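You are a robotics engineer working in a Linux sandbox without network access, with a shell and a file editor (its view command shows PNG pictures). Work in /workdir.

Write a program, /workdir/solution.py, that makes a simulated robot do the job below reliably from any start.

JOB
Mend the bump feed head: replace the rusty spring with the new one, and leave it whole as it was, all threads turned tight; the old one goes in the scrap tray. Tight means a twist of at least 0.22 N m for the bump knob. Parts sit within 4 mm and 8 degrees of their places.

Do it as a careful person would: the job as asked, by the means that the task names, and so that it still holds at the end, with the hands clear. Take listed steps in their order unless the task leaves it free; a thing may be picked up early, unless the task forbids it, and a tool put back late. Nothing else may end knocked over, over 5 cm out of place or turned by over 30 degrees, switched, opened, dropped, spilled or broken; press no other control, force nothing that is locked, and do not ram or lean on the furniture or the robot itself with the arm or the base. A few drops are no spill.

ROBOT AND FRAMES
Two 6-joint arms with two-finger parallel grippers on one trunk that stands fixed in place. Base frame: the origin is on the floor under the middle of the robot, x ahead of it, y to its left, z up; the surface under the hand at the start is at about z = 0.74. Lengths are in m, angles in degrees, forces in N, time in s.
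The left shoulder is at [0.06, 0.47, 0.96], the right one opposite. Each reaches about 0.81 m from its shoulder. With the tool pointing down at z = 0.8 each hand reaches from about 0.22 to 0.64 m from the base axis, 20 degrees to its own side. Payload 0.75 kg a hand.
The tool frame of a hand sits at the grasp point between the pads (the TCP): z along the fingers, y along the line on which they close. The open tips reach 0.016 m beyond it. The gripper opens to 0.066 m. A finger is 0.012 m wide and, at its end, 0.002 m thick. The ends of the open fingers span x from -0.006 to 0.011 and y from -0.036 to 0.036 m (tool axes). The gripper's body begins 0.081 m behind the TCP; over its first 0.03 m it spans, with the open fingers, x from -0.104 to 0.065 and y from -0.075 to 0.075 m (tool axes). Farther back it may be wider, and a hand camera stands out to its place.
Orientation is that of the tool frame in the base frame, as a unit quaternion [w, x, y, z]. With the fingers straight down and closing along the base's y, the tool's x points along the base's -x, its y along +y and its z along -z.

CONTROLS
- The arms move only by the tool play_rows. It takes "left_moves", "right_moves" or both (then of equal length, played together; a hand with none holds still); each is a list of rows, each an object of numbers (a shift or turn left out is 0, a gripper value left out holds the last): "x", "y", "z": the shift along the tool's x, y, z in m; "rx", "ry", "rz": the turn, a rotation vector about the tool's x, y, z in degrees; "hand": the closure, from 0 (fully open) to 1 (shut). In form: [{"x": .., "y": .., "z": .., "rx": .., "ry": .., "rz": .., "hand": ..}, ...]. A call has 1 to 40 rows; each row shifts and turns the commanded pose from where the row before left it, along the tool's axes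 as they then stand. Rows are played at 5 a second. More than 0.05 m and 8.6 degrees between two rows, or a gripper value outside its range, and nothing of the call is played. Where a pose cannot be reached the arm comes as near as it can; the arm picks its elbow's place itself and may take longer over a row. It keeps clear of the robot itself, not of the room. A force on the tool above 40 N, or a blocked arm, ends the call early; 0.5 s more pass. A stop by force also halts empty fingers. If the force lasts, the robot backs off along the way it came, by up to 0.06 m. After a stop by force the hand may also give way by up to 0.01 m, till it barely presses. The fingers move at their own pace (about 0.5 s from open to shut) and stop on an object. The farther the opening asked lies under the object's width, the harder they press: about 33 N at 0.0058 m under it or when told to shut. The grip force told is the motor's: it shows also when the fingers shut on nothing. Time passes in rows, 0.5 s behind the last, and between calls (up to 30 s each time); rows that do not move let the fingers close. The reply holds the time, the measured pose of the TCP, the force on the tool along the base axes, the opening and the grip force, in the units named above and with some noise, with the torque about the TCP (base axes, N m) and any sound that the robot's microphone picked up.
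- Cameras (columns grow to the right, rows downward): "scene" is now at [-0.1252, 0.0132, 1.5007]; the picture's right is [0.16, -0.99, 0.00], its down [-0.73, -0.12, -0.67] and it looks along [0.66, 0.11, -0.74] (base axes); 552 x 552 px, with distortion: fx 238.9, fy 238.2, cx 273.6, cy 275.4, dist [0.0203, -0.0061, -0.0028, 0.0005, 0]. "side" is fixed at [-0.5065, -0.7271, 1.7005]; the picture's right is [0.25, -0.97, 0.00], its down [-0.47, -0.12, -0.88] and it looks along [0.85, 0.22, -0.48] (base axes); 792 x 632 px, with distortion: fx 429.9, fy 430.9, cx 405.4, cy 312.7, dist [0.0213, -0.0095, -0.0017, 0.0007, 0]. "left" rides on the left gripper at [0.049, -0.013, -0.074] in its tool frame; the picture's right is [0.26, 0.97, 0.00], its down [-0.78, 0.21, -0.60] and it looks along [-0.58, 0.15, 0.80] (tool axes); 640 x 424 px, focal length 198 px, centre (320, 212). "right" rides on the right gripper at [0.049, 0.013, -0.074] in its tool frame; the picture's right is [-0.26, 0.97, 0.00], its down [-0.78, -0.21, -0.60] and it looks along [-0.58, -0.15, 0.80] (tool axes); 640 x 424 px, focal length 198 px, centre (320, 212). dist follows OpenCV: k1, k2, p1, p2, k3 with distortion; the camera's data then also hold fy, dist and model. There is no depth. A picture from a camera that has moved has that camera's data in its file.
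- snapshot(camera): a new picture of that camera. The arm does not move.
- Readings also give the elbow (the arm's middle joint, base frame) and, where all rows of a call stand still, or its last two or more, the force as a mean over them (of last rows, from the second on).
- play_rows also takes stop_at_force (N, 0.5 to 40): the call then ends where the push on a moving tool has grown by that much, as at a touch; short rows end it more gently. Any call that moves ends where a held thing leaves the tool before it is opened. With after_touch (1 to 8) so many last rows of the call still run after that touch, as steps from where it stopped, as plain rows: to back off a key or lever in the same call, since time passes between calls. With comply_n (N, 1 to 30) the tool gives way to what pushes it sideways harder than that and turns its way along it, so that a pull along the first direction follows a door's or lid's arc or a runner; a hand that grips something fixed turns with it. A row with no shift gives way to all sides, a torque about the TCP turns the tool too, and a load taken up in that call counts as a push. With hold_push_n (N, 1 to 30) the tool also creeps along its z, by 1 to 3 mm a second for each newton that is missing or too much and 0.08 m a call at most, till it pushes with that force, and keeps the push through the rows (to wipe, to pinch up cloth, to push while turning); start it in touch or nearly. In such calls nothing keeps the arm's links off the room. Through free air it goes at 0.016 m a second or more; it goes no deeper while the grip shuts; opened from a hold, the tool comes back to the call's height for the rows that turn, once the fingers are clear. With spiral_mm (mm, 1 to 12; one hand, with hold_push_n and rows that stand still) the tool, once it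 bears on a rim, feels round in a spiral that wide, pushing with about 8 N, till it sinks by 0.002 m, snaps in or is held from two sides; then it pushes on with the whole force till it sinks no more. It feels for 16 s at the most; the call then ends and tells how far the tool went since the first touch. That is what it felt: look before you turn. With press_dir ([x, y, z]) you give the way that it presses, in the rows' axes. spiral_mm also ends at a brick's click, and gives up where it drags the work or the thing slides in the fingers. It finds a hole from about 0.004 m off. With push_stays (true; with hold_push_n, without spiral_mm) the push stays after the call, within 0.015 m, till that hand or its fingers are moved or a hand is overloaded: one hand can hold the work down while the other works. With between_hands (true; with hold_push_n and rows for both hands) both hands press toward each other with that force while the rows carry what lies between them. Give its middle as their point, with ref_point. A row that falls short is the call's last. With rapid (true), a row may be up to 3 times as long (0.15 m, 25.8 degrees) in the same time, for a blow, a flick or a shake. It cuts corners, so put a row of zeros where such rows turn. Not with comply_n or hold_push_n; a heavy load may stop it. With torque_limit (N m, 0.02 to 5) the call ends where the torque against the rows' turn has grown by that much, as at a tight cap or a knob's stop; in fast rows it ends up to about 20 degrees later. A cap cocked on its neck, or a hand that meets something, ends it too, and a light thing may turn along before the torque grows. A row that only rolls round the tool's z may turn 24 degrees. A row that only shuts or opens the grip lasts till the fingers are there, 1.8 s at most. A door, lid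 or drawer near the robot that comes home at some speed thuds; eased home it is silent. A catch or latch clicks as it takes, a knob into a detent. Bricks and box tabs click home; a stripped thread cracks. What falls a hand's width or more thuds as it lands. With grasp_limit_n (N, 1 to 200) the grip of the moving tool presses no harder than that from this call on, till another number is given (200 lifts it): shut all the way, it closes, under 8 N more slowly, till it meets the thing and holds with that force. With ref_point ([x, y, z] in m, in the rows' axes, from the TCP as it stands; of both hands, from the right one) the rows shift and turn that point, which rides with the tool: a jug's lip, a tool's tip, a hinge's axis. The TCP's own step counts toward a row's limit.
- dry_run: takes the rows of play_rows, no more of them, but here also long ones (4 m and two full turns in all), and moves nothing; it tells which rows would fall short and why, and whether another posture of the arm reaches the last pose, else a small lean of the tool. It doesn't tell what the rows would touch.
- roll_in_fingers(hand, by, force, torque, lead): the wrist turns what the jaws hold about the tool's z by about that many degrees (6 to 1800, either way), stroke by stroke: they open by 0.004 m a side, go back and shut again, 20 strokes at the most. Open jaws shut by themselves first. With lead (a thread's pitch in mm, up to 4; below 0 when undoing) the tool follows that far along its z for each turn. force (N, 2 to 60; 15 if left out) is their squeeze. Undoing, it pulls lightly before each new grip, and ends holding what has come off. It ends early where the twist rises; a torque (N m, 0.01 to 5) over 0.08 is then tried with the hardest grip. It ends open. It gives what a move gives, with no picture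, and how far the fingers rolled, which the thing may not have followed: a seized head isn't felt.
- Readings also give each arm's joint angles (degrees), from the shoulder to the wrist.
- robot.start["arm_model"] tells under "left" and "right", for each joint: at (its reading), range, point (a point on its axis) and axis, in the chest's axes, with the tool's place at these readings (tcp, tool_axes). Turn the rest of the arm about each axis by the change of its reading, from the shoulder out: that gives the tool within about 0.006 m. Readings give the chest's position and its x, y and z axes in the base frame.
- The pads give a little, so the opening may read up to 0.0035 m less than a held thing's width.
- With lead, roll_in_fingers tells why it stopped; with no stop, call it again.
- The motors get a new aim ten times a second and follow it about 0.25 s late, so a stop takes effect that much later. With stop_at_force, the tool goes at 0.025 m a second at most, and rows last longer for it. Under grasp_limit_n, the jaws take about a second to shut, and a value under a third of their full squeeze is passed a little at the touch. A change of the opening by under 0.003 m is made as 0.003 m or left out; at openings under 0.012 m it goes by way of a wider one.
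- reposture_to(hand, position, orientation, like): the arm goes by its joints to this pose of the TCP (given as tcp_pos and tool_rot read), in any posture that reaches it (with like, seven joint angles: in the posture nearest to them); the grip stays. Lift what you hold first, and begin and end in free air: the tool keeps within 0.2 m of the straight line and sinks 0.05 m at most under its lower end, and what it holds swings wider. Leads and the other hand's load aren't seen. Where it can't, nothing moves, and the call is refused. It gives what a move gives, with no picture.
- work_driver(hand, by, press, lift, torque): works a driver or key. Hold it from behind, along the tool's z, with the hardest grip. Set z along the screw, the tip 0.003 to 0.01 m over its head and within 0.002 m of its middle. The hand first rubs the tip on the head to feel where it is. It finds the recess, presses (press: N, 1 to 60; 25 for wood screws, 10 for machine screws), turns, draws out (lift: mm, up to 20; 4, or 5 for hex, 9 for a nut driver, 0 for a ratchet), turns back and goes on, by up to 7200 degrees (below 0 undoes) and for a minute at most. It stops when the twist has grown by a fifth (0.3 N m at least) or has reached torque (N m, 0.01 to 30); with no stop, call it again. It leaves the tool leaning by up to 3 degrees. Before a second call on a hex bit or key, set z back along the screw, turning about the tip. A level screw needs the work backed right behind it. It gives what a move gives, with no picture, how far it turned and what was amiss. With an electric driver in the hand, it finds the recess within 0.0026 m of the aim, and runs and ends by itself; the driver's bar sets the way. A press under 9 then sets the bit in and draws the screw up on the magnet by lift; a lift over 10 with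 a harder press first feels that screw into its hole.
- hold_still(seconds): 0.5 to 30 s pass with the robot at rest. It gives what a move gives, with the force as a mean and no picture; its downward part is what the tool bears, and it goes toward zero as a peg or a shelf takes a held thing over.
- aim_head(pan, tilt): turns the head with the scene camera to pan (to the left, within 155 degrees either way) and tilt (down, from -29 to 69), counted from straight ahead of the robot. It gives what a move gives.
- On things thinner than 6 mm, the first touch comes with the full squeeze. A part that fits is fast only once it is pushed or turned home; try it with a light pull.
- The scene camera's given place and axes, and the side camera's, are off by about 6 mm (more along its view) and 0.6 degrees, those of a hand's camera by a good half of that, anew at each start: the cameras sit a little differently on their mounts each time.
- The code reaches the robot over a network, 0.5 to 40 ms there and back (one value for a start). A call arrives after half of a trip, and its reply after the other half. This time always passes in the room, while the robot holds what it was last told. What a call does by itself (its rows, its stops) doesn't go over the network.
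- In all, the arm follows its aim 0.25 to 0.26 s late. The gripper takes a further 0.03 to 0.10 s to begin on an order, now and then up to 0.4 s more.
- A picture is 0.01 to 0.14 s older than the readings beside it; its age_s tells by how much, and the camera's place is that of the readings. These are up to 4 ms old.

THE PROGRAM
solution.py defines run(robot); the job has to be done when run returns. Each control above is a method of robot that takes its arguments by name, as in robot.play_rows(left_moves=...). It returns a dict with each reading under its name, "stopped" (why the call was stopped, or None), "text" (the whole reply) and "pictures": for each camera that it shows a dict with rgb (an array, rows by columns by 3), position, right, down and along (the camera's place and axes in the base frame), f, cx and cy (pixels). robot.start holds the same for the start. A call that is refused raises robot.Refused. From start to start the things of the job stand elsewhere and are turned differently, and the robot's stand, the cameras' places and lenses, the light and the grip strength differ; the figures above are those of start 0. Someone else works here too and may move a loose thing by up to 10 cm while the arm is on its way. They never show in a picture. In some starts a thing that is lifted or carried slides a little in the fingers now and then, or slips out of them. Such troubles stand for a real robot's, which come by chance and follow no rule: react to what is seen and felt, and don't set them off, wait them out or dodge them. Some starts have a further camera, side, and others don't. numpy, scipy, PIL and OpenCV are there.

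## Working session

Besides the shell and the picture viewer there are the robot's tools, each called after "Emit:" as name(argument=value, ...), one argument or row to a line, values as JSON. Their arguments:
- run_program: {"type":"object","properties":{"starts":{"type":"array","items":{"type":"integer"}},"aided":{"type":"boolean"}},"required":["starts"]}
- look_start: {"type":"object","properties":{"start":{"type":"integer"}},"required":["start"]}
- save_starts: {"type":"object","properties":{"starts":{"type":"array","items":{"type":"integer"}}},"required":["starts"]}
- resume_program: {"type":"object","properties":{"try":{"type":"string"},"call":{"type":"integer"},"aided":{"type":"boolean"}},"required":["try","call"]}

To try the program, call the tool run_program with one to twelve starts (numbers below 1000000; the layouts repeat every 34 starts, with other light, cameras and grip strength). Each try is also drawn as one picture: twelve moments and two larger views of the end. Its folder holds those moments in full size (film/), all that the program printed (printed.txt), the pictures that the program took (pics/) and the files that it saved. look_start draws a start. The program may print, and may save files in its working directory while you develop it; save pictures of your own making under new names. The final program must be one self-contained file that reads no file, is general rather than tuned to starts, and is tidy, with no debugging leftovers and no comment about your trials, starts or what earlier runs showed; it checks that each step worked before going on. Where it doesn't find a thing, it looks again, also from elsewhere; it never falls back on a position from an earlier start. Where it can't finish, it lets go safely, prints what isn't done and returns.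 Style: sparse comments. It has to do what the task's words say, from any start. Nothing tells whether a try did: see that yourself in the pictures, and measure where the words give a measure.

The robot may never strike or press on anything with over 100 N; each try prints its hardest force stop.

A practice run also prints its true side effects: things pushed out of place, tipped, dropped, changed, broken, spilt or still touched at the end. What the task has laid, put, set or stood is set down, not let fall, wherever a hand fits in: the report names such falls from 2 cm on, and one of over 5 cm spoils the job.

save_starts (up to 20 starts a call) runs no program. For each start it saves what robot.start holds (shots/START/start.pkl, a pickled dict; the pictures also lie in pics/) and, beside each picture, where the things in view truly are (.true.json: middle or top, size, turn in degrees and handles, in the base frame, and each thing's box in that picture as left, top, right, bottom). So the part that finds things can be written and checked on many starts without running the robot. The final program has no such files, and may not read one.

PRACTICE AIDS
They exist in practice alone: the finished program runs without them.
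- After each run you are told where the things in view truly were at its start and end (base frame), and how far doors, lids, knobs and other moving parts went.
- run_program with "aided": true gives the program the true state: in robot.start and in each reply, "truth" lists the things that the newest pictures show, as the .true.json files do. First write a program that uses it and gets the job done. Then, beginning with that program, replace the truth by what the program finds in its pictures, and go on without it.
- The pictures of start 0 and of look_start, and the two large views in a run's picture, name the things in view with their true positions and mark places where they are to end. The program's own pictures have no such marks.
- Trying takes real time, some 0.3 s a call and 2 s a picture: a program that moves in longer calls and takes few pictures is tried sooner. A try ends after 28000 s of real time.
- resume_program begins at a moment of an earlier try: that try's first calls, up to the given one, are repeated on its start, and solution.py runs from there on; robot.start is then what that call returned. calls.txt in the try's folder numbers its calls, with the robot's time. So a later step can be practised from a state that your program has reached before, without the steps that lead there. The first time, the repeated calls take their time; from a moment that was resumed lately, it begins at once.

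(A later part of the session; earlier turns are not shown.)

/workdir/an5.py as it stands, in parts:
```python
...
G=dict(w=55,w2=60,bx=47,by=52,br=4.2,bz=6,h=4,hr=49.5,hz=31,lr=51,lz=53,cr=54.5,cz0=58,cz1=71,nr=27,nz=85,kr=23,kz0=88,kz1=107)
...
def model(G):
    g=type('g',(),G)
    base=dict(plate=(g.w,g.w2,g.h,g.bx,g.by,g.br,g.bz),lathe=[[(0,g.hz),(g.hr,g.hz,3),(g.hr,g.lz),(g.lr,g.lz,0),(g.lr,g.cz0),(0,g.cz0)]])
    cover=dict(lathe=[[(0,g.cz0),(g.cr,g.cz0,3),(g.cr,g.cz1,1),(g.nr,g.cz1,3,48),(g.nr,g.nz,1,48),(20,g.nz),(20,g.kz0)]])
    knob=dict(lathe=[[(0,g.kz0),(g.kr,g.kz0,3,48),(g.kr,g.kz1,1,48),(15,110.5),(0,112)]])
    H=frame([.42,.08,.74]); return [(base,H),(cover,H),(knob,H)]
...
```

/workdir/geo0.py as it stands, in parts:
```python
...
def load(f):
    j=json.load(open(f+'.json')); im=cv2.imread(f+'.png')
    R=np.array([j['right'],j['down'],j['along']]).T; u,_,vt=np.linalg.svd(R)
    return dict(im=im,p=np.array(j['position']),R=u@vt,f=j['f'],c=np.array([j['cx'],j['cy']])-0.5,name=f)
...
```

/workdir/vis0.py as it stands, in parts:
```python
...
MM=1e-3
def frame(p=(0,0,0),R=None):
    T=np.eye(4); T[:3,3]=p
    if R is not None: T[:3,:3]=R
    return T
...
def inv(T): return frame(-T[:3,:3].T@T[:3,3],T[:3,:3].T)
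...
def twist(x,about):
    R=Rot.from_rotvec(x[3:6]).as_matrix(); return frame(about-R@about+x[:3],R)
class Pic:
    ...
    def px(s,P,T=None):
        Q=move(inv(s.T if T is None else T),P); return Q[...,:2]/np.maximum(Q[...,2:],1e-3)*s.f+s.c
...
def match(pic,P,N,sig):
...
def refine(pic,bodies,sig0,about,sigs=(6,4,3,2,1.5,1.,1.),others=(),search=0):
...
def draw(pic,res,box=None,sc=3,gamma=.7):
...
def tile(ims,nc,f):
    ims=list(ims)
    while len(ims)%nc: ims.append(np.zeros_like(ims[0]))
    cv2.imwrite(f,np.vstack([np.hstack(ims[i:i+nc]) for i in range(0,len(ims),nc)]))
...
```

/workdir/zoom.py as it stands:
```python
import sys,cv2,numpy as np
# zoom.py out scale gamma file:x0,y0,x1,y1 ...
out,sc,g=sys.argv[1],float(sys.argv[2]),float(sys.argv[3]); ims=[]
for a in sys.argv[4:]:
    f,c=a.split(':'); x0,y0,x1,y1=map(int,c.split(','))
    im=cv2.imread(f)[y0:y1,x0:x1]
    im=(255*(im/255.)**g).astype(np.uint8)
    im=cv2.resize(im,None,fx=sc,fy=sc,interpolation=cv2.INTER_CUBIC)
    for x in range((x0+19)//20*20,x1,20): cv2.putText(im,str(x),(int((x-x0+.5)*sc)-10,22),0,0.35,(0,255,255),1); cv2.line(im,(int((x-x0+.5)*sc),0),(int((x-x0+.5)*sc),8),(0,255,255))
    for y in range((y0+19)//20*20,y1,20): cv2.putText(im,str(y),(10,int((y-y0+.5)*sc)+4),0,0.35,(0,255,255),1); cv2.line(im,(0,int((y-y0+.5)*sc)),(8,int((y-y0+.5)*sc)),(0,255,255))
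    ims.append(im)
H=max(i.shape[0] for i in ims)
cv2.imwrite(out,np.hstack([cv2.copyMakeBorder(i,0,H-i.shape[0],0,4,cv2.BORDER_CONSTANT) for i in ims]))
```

View /workdir/v/a.png

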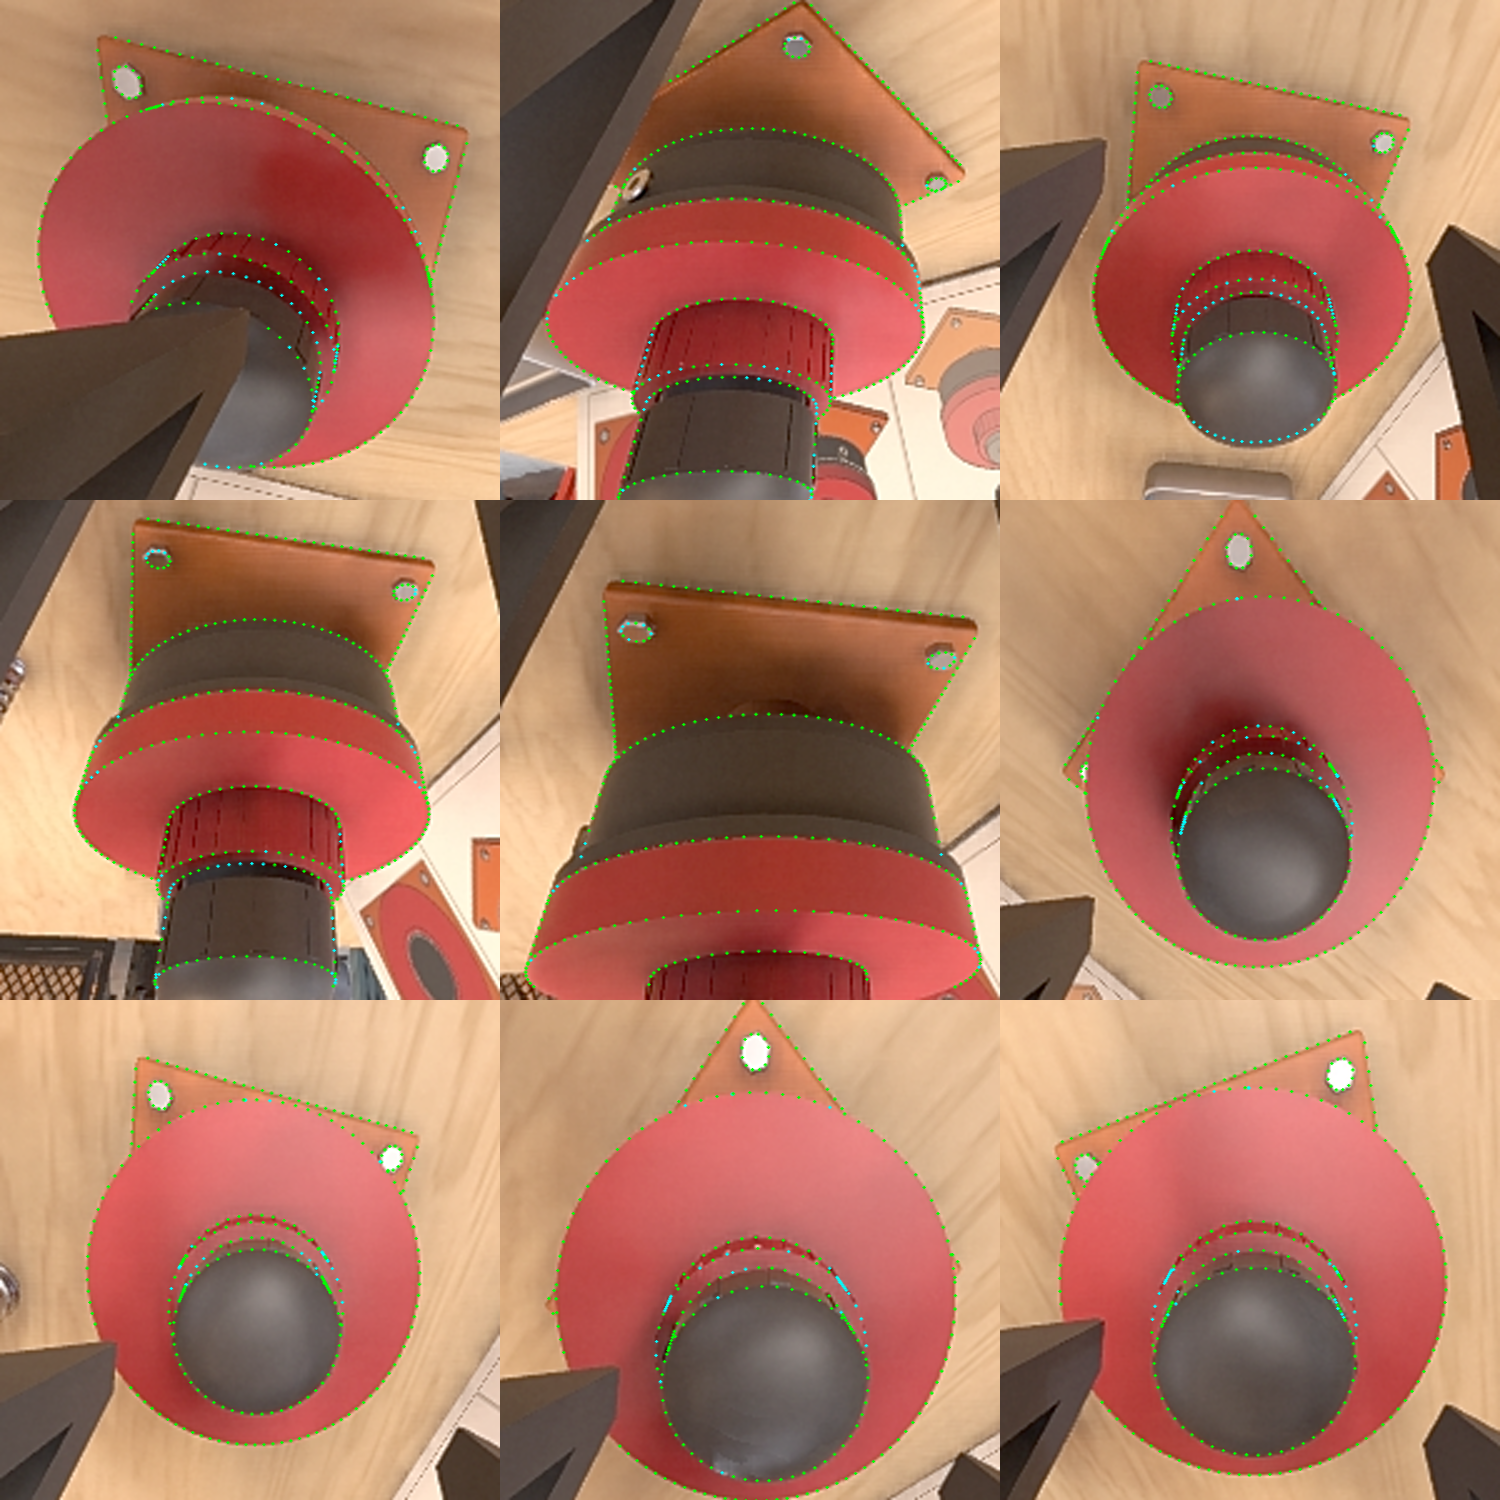

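```bash
cd /workdir
cat > an6.py <<'E'
from an5 import *
G.update(h=5.5,bz=9.5,w=55,w2=60,bx=45,by=50,hr=50,hz=30,cz0=58.3,cz1=70,nr=26.55,nz=85.3,kz0=89,kz1=105); B=model(G)
L=[l for l in log if l['tag'] in('roll','xyz')]
out=[]
for l in L:
    p=Pic(l['pic']); p.mask=mask
    p.T=twist(np.array([0,-.004,-.007,.046,-.029,-.033]),p.read[:3,3])@p.read
    r=refine(p,B,[.008]*3+[.05]*3,p.T[:3,3],sigs=(6,4,3,2,1.5,1,1))
    out.append((p.T,frame(l['p'],l['R']),p.read))
# hand-eye: T_true = E * tool * X
def he(z): return frame(z[:3],Rot.from_rotvec(z[3:6]).as_matrix())
X0=inv(out[0][1])@out[0][2]
def f(z,idx):
    r=[]
    for i in idx:
        T,tool,_=out[i]; P=twist(z[:6],np.array([.42,.08,.9]))@tool@X0@he(z[6:]); Q=T@inv(X0)
        P=P@inv(X0); r+=list((P[:3,3]-Q[:3,3])*1e3)+list(Rot.from_matrix(P[:3,:3]@Q[:3,:3].T).as_rotvec(degrees=True))
    return np.r_[r,z[6:9]*10,z[9:]*5]
z=least_squares(f,np.zeros(12),args=(range(26),)).x
X=X0@he(z[6:]); print('E',z[:3]*1e3,np.degrees(z[3:6])); print('X0',X0[:3,3]*1e3,'X',X[:3,3]*1e3,Rot.from_matrix(X[:3,:3]@X0[:3,:3].T).as_rotvec(degrees=True))
r=f(z,range(len(out)))[:-6].reshape(-1,6)
for l,a in zip(L,r): print(l['tag'],(l['cp']-[.42,.08,.9])*1e3,l['q'][[0,1,3,5,6]],a.round(2))
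print(X)
E
python3 an6.py
```

```text
E [  2.183  -0.062 -20.096] [ 2.347 -1.596 -1.791]
X0 [ 49.329 -13.157 -74.7  ] X [ 47.65  -15.758 -87.673] [-0.152  0.078  0.135]
roll [ 0.  0. 10.] [47.  39.  59.9 81.2 76.8] [-0.68 -0.38 -0.05 -0.18  0.21 -0.16]
roll [ 0.  0. 10.] [47.  39.  59.7 81.4 47.5] [-0.39 -0.54 -0.28 -0.    0.28 -0.17]
roll [ 0.  0. 10.] [47.  39.2 59.4 81.4 17.6] [-0.5  -0.67  0.06 -0.09  0.24 -0.2 ]
roll [ 0.  0. 10.] [ 47.   39.2  59.5  81.3 -12.5] [-0.72 -0.58  0.   -0.16  0.07 -0.03]
roll [ 0.  0. 10.] [ 47.1  39.2  59.4  81.6 -42.3] [-0.76 -0.75 -0.12 -0.14 -0.04 -0.09]
roll [ 0.  0. 10.] [ 47.1  39.2  59.4  81.7 -72.3] [-0.49 -0.59  0.   -0.32  0.09 -0.22]
roll [ 0.  0. 10.] [  47.1   39.3   59.4   81.7 -102.4] [-0.2  -0.94 -0.15 -0.27  0.26 -0.2 ]
roll [ 0.  0. 10.] [ 47.1  39.3  59.4  81.3 -72.9] [-0.66 -0.52 -0.11 -0.34 -0.05 -0.16]
roll [ 0.  0. 10.] [ 47.1  39.3  59.4  81.5 -43.3] [-0.76 -0.56 -0.06 -0.15 -0.1  -0.05]
roll [ 0.  0. 10.] [ 47.1  39.3  59.4  81.5 -13.1] [-0.73 -0.61 -0.06 -0.1   0.11 -0.2 ]
roll [ 0.  0. 10.] [47.1 39.3 59.5 81.3 16.8] [-0.43 -0.56 -0.34 -0.07  0.18 -0.04]
roll [ 0.  0. 10.] [47.1 39.3 59.4 81.7 46.9] [-0.54 -0.57 -0.17 -0.09  0.23 -0.12]
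roll [ 0.  0. 10.] [47.1 39.3 59.5 81.4 76.9] [-0.36 -0.56 -0.07 -0.17  0.41 -0.1 ]
roll [  0.  -0. -20.] [47.1 40.1 62.7 76.7 76.9] [ 0.35  0.53 -0.01 -0.05  0.37  0.16]
roll [  0.  -0. -20.] [47.1 40.6 62.7 76.9 47.5] [ 0.53  0.58  0.16 -0.02  0.24  0.21]
roll [  0.  -0. -20.] [47.1 40.6 62.7 77.  17.5] [ 0.49  0.47  0.11 -0.04  0.21  0.12]
roll [  0.  -0. -20.] [ 47.2  40.6  62.7  76.8 -12.1] [ 0.54  0.71  0.13 -0.16  0.09  0.07]
roll [  0.  -0. -20.] [ 47.2  40.6  62.7  76.7 -42.3] [ 0.42  0.74 -0.   -0.29  0.02  0.12]
roll [  0.  -0. -20.] [ 47.2  40.6  62.7  77.1 -72.5] [ 0.51  0.55  0.26 -0.35  0.06  0.16]
roll [  0.  -0. -20.] [  47.2   40.7   62.7   77.  -102.4] [ 0.65  0.39  0.17 -0.27  0.19  0.07]
roll [  0.  -0. -20.] [ 47.2  40.7  62.7  77.1 -73.1] [ 0.75  0.72  0.11 -0.31 -0.06  0.2 ]
roll [  0.  -0. -20.] [ 47.2  40.7  62.7  76.9 -43. ] [ 0.42  0.67  0.1  -0.19 -0.05  0.19]
roll [  0.  -0. -20.] [ 47.2  40.7  62.7  77.1 -13. ] [ 0.7   0.68  0.09 -0.18  0.02  0.15]
roll [  0.  -0. -20.] [47.2 40.7 62.7 76.8 16.9] [ 0.52  0.42  0.08 -0.01  0.18  0.11]
roll [  0.  -0. -20.] [47.2 40.7 62.7 76.9 47.2] [0.53 0.49 0.06 0.   0.21 0.13]
roll [  0.  -0. -20.] [47.2 40.7 62.7 76.6 76.8] [ 0.81  0.88  0.1  -0.1   0.33  0.12]
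xyz [ 0.  0. 10.] [47.2 40.6 59.4 81.8  2.5] [ 0.17 -0.29 -0.13 -0.12  0.11 -0.1 ]
xyz [ 7.071  7.071 10.   ] [46.4 40.6 59.4 81.8  1.4] [ 0.3  -0.56  0.24 -0.1   0.12 -0.09]
xyz [14.142 14.142 10.   ] [45.3 40.4 59.4 81.6  0.3] [ 0.38 -1.1   0.73 -0.06  0.01  0.02]
xyz [ 7.071  7.071 10.   ] [45.8 40.4 59.4 81.6  0.8] [ 0.21 -0.84  0.58 -0.02 -0.04 -0.11]
xyz [ 0.  0. 10.] [47.  40.4 59.4 81.6  1.8] [ 0.16 -0.49 -0.09 -0.1   0.09 -0.17]
xyz [-7.071 -7.071 10.   ] [48.1 40.3 59.4 81.7  3. ] [-0.1  -0.4  -0.45  0.03  0.13 -0.05]
xyz [-14.142 -14.142  10.   ] [49.1 40.3 59.2 81.9  4.1] [-0.46 -0.12 -0.83 -0.02  0.2  -0.14]
xyz [-7.071 -7.071 10.   ] [48.5 40.3 59.1 81.8  3.5] [-0.38 -0.5  -0.87 -0.04  0.21 -0.19]
xyz [-0. -0. 10.] [47.5 40.3 59.1 81.8  2.6] [-0.02 -0.57 -0.47 -0.1   0.15 -0.22]
xyz [ 7.071 -7.071 10.   ] [47.5 41.7 54.8 83.9  2.4] [-0.7  -0.87 -0.43 -0.11  0.07 -0.24]
xyz [ 14.142 -14.142  10.   ] [47.4 44.6 49.6 86.3  2.4] [-1.02 -1.06 -0.39 -0.13 -0.03 -0.39]
xyz [ 7.071 -7.071 10.   ] [47.4 43.4 53.9 84.1  2.4] [-0.28 -0.74 -0.29  0.01  0.08 -0.22]
xyz [ 0. -0. 10.] [47.4 40.7 58.9 81.8  2.4] [ 0.08 -0.35 -0.13 -0.18  0.08 -0.13]
xyz [-7.071  7.071 10.   ] [47.4 38.  63.5 79.7  2.4] [ 0.24 -0.34  0.01 -0.07  0.22 -0.03]
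xyz [-14.142  14.142  10.   ] [47.4 35.8 67.4 78.1  2.4] [ 0.58 -0.08 -0.1  -0.08  0.22 -0.01]
xyz [-7.071  7.071 10.   ] [47.4 36.5 64.3 79.6  2.4] [-0.13 -0.33 -0.33 -0.15  0.33 -0.08]
xyz [-0.  0. 10.] [47.4 38.8 60.2 81.4  2.3] [-0.4  -0.45 -0.32 -0.22  0.3  -0.2 ]
xyz [ 0.  0. 30.] [47.4 38.8 57.1 84.8  2.3] [-0.88 -1.17 -0.41 -0.16  0.2  -0.37]
xyz [ 0.  0. 20.] [47.4 38.8 57.7 83.4  2.3] [-0.9  -0.94 -0.24 -0.19  0.16 -0.34]
xyz [ 0.  0. 10.] [47.4 39.  58.9 81.8  2.3] [-0.53 -0.4  -0.15 -0.23  0.21 -0.27]
xyz [0. 0. 0.] [47.4 39.4 60.2 80.1  2.3] [-0.62 -0.32 -0.13 -0.13  0.16 -0.16]
xyz [  0.   0. -10.] [47.3 39.9 61.2 78.6  2.3] [-0.18  0.09 -0.16 -0.08  0.13  0.02]
xyz [ 0.  0. -0.] [47.3 39.9 61.  79.9  2.3] [ 0.14 -0.24 -0.16 -0.08  0.12  0.  ]
xyz [ 0.  0. 10.] [47.3 39.8 59.7 81.6  2.3] [ 0.03 -0.58 -0.16 -0.04  0.1  -0.06]
[[ 0.253 -0.777 -0.576  0.048]
 [ 0.967  0.202  0.153 -0.016]
 [-0.003 -0.596  0.803 -0.088]
 [ 0.     0.     0.     1.   ]]
```

```bash
cd /workdir; cat > an7.py <<'E'
from vis0 import *
m,log=pickle.load(open('runs/005_start0/log.pkl','rb'))
G=[l for l in log if l['tag']=='gap' and l['side']=='left']
for i,l in enumerate(G): cv2.imwrite(f'v/g{i}.png',l['pic']['rgb'][:,:,::-1])
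E
python3 an7.py; python3 zoom.py v/a.png 8 0.6 v/g0.png:220,145,270,215 v/g0.png:375,180,425,250 v/g4.png:295,160,365,230 v/g6.png:310,160,350,230
```

```text
(no output)
```

View /workdir/v/a.png

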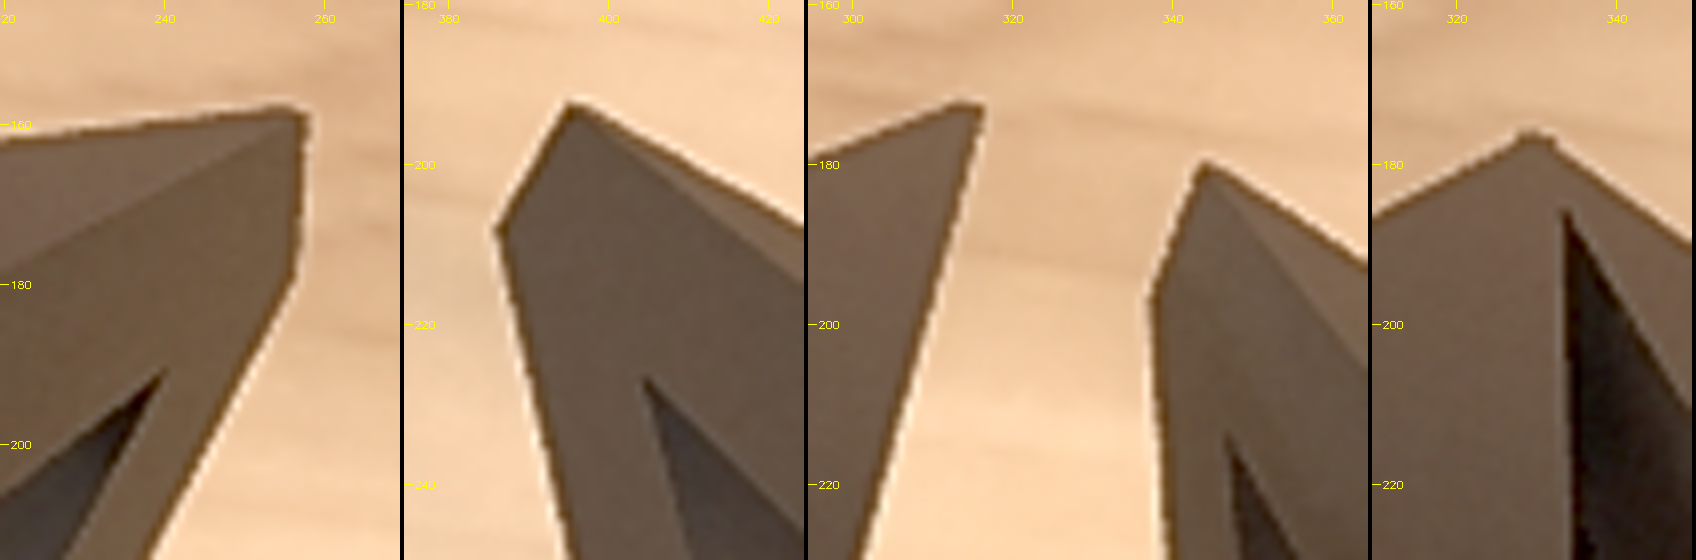

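```bash
cd /workdir; cat > an8.py <<'E'
from vis0 import *
from scipy.optimize import least_squares
m,log=pickle.load(open('runs/005_start0/log.pkl','rb'))
G=[l for l in log if l['tag']=='gap']
pics=[Pic(l['pic']) for l in G]
X0={}
for l,p in zip(G,pics): X0.setdefault(l['side'],[]).append(inv(frame(l['p'],l['R']))@p.read)
for k in X0: X0[k]=frame(np.mean([x[:3,3] for x in X0[k]],0),Rot.from_matrix([x[:3,:3] for x in X0[k]]).mean().as_matrix()); print(k,X0[k][:3,3]*1e3,X0[k][:3,:3].T.round(4))
def segs(z,sg,gap,camy):
    a,a2,t,c,d,w,y0=z[:7]; y=gap/2*1e3+y0
    V=lambda x,yy,zz:np.array([x,sg*(y+yy),zz])*MM
    S=[(V(w,t,16),V(c,d,-14),0)]
    if sg*camy<y*MM-.002: S+=[(V(w,0,16),V(-w,0,16),1),(V(-w,0,16),V(-a,0,-34),2)]
    elif sg*camy>y*MM+.002 and gap>.005: S+=[(V(w,0,16),V(a2,0,-14),3)]
    if gap<.012: S=S[:1]
    return S
def pts(z,i):
    l=G[i]; k=7 if l['side']=='left' else 13
    X=twist(z[k:k+6],X0[l['side']][:3,3])@X0[l['side']]
    P,T=[],[]
    for sg in(-1,1):
        for A,B,j in segs(z,sg,l['gap'],X0[l['side']][1,3]):
            s=np.linspace(.2,.8,6) if j==1 else np.linspace(.06,.95,20)
            P.append(A+s[:,None]*(B-A)); T.append(np.tile(B-A,(len(s),1)))
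    return X,np.vstack(P),np.vstack(T)
z=np.r_[18,13,1.5,13,12,6,0,np.zeros(12)]; z0=z.copy()
for sig in(12,10,8,6,4,3,2,1,1,1):
    M=[]
    for i,p in enumerate(pics):
        p.T,P,T=pts(z,i); t=p.px(P+T*1e-3)-p.px(P); t/=np.linalg.norm(t,axis=1,keepdims=True); N=t[:,::-1]*[1,-1]
        M.append((N,)+match(p,P,N,sig))
    def f(z):
        r=[]
        for i,p in enumerate(pics):
            X,P,_=pts(z,i); N,tg,w=M[i]; r.append(((p.px(P,X)-tg)*N).sum(1)*w)
        return np.r_[np.concatenate(r),z[7:10]/.01,z[13:16]/.01,z[10:13]/.003,z[16:19]/.003,z[6]*10]
    o=least_squares(f,z,loss='cauchy',f_scale=max(.4,sig/3),x_scale=np.r_[np.ones(7),np.ones(12)*1e-3]); z=o.x
    print(z[:7],z[7:10]*1e3,np.degrees(z[10:13]),z[13:16]*1e3,np.degrees(z[16:19]),np.median(abs(o.fun)))
ims=[]
for i in(0,2,4,7,9,11):
    p=pics[i]; p.T,P,T=pts(z,i); print(p.T[:3,3]*1e3); ims.append(draw(p,dict(P=P,r=np.zeros(len(P)),w=np.ones(len(P))),box=[130,140,530,340],sc=2))
tile(ims,2,'v/a.png')
pickle.dump((z,[p.T for p in pics],[pts(z,i)[0] for i in range(14)]),open('fing.pkl','wb'))
E
python3 an8.py
```

```text
left [ 49.464 -13.291 -74.289] [[ 0.256  0.967  0.001]
 [-0.775  0.206 -0.597]
 [-0.577  0.152  0.802]]
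right [ 48.026  12.419 -73.214] [[-0.256  0.967  0.001]
 [-0.775 -0.205 -0.598]
 [-0.577 -0.154  0.802]]Traceback (most recent call last):
  File "/workdir/an8.py", line 37, in <module>
    o=least_squares(f,z,loss='cauchy',f_scale=max(.4,sig/3),x_scale=np.r_[np.ones(7),np.ones(12)*1e-3]); z=o.x
    return func(*args, **kwargs)
    result = trf(vector_fun.fun, vector_fun.jac, x0, f0, J0, lb, ub, ftol, xtol,
                 gtol, max_nfev, x_scale, loss_function, tr_solver,
                 tr_options.copy(), verbose, callback=callback_wrapped)
    return trf_no_bounds(
        fun, jac, x0, f0, J0, ftol, xtol, gtol, max_nfev, x_scale,
        loss_function, tr_solver, tr_options, verbose, callback=callback)
    f_new = fun(x_new)
    self._update_fun()
    ~~~~~~~~~~~~~~~~^^
    self.f = self.fun_wrapped(xp_copy(self.x))
             ~~~~~~~~~~~~~~~~^^^^^^^^^^^^^^^^^
    return np.atleast_1d(self.fun(x))
                         ~~~~~~~~^^^
    return self.f(x, *self.args, **self.kwargs)
           ~~~~~~^^^^^^^^^^^^^^^^^^^^^^^^^^^^^^
  File "/workdir/an8.py", line 35, in f
    X,P,_=pts(z,i); N,tg,w=M[i]; r.append(((p.px(P,X)-tg)*N).sum(1)*w)
                                            ~~~~~~~~~^~~
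ValueError: operands could not be broadcast together with shapes (92,2) (66,2) 
```

View /workdir/v/a.png

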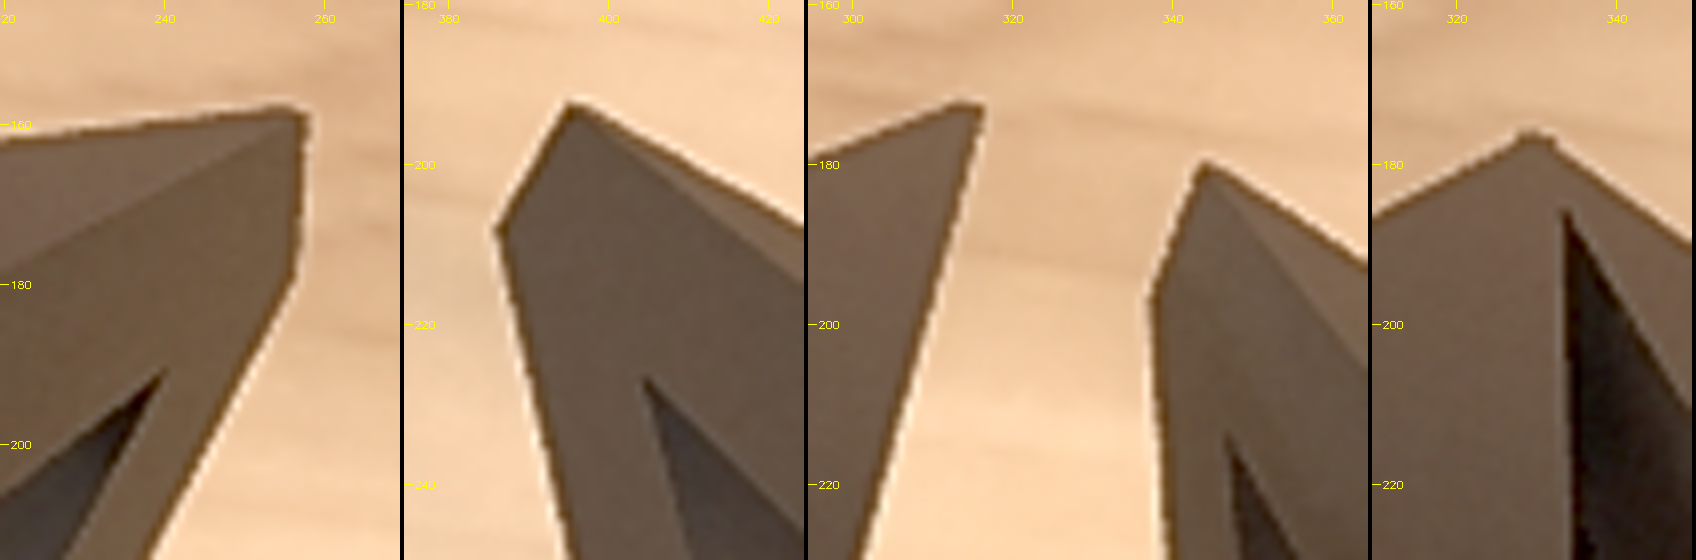

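```bash
cd /workdir; sed -i 's/if sg\*camy<y\*MM-.002/if sg*camy<gap\/2-.004/; s/elif sg\*camy>y\*MM+.002/elif sg*camy>gap\/2+.004/' an8.py; python3 an8.py
```

```text
left [ 49.464 -13.291 -74.289] [[ 0.256  0.967  0.001]
 [-0.775  0.206 -0.597]
 [-0.577  0.152  0.802]]
right [ 48.026  12.419 -73.214] [[-0.256  0.967  0.001]
 [-0.775 -0.205 -0.598]
 [-0.577 -0.154  0.802]]
[12.577  9.607 -1.923 11.619 10.661  5.703  2.114] [-3.214 -0.856  0.139] [ 1.321  0.258 -0.113] [-3.751 -1.127 -6.413] [-0.783 -0.229  0.093] 0.5978932355388833
[12.448 10.836 -2.353 12.365  9.288  5.635  1.539] [-3.586  0.026  1.021] [1.657 0.146 0.203] [-3.614 -0.953 -7.412] [-0.708 -0.158 -0.046] 0.3648264343220265
[12.469 11.858 -2.548 12.227  9.565  5.647  1.508] [-3.633  0.108  1.129] [1.686 0.129 0.228] [-3.709 -1.009 -7.302] [-0.729 -0.135 -0.057] 0.3579789587341136
[12.47  12.726 -2.566 12.216  9.588  5.652  1.497] [-3.636  0.22   1.145] [1.728 0.13  0.28 ] [-3.72  -1.138 -7.264] [-0.783 -0.136 -0.102] 0.3536872325066593
[12.445 13.465 -2.406 12.206  9.713  5.62   1.435] [-3.697  0.388  1.339] [1.773 0.142 0.364] [-3.767 -1.318 -7.007] [-0.848 -0.154 -0.165] 0.3376573191825702
[12.392 14.122 -2.196 12.203  9.828  5.589  1.388] [-3.699  0.503  1.505] [1.794 0.127 0.43 ] [-3.766 -1.524 -6.801] [-0.923 -0.181 -0.243] 0.3303816217892952
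[12.043 14.622 -1.49  12.369 10.119  5.469  1.287] [-3.523  0.505  2.004] [1.732 0.019 0.486] [-3.215 -1.662 -6.123] [-0.94  -0.572 -0.325] 0.2825978868115569
[11.936 14.121 -0.669 12.301 10.674  5.313  1.116] [-3.691  0.288  2.751] [1.538 0.005 0.48 ] [-3.364 -1.628 -5.508] [-0.865 -0.576 -0.364] 0.2248139720080486
[11.946 13.552 -0.583 12.26  10.693  5.313  1.092] [-3.731  0.286  2.827] [1.525 0.006 0.49 ] [-3.471 -1.689 -5.477] [-0.885 -0.523 -0.395] 0.21377240827832383
[11.923 12.893 -0.496 12.234 10.784  5.296  1.05 ] [-3.79   0.298  2.981] [1.522 0.006 0.495] [-3.546 -1.648 -5.349] [-0.857 -0.507 -0.387] 0.21961964125897807
[ 45.674 -12.993 -71.309]
[ 45.674 -12.993 -71.309]
[ 45.674 -12.993 -71.309]
[ 44.48   10.771 -78.563]
[ 44.48   10.771 -78.563]
[ 44.48   10.771 -78.563]
```

View /workdir/v/a.png

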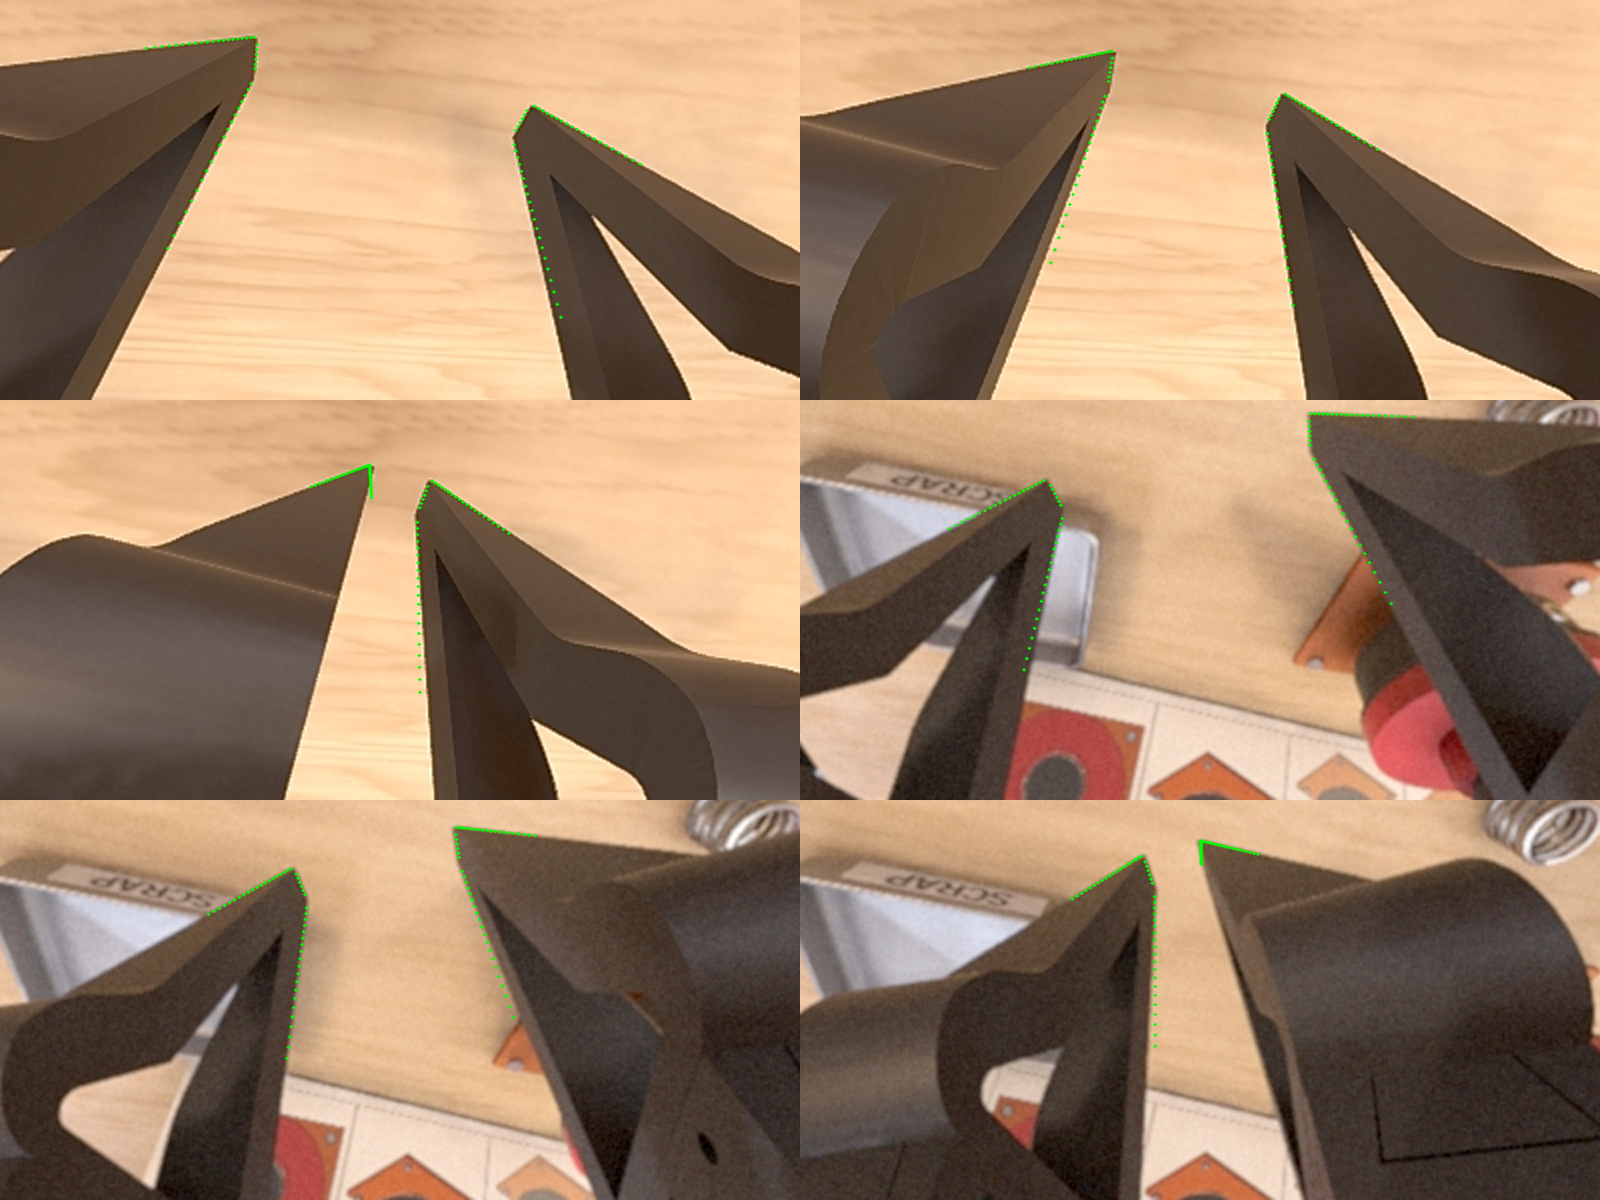

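```bash
cd /workdir; python3 - <<'E'
s=open('an8.py').read()
s=s.replace("a,a2,t,c,d,w,y0=z[:7];","a,a2,t,c,d,w,y0=z[:7]; e,e2=z[19:21];")
s=s.replace("V(-a,0,-34)","V(-a,e,-34)").replace("V(a2,0,-14)","V(a2,e2,-14)")
s=s.replace("z=np.r_[18,13,1.5,13,12,6,0,np.zeros(12)]","z=np.r_[6,16,1.5,16,12,6,0,0,-.002,0,0,0,0,0,0,-.004,0,0,0,0,0]").replace("np.ones(12)*1e-3]","np.ones(12)*1e-3,1,1]").replace("print(z[:7],","print(z[:7],z[19:],").replace("/.003","/.001")
open('an8.py','w').write(s)
E
python3 an8.py | tail -12
```

```text
[21.915 10.77   0.229 10.696 14.444  5.032  0.203] [ 4.43  14.692] [-5.463 -2.287  6.228] [ 0.03   0.017 -0.137] [-5.686  0.156 -2.765] [ 0.084 -0.016 -0.   ] 0.18282202637898842
[21.989 10.781  0.301 10.673 14.594  5.028  0.213] [ 4.467 14.754] [-5.432 -2.332  6.214] [ 0.018  0.016 -0.151] [-5.67   0.268 -2.751] [ 0.16  -0.015  0.012] 0.15988850626557874
[22.048 10.817  0.562 10.684 14.734  4.996  0.221] [ 4.515 14.845] [-5.361 -2.358  6.197] [ 0.009  0.016 -0.148] [-5.616  0.33  -2.762] [ 0.199 -0.015  0.016] 0.1508767641843254
[22.205 10.887  1.119 10.761 14.859  4.911  0.18 ] [ 4.642 15.083] [-5.318 -2.37   6.353] [ 0.001  0.022 -0.14 ] [-5.589  0.375 -2.56 ] [ 0.236 -0.019  0.02 ] 0.12482804298672327
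[22.437 10.965  1.242 10.709 14.779  4.881  0.17 ] [ 4.676 14.824] [-5.698 -2.364  6.123] [ 0.002  0.324 -0.134] [-5.679  0.415 -2.514] [ 0.26  -0.001  0.025] 0.11926489193603386
[22.42  10.96   1.239 10.714 14.768  4.88   0.171] [ 4.672 14.85 ] [-5.684 -2.367  6.122] [ 0.002  0.314 -0.137] [-5.675  0.401 -2.525] [ 0.253 -0.001  0.022] 0.11957849151173598
[ 43.78  -15.658 -68.168]
[ 43.78  -15.658 -68.168]
[ 43.78  -15.658 -68.168]
[ 42.351  12.821 -75.739]
[ 42.351  12.821 -75.739]
[ 42.351  12.821 -75.739]
```

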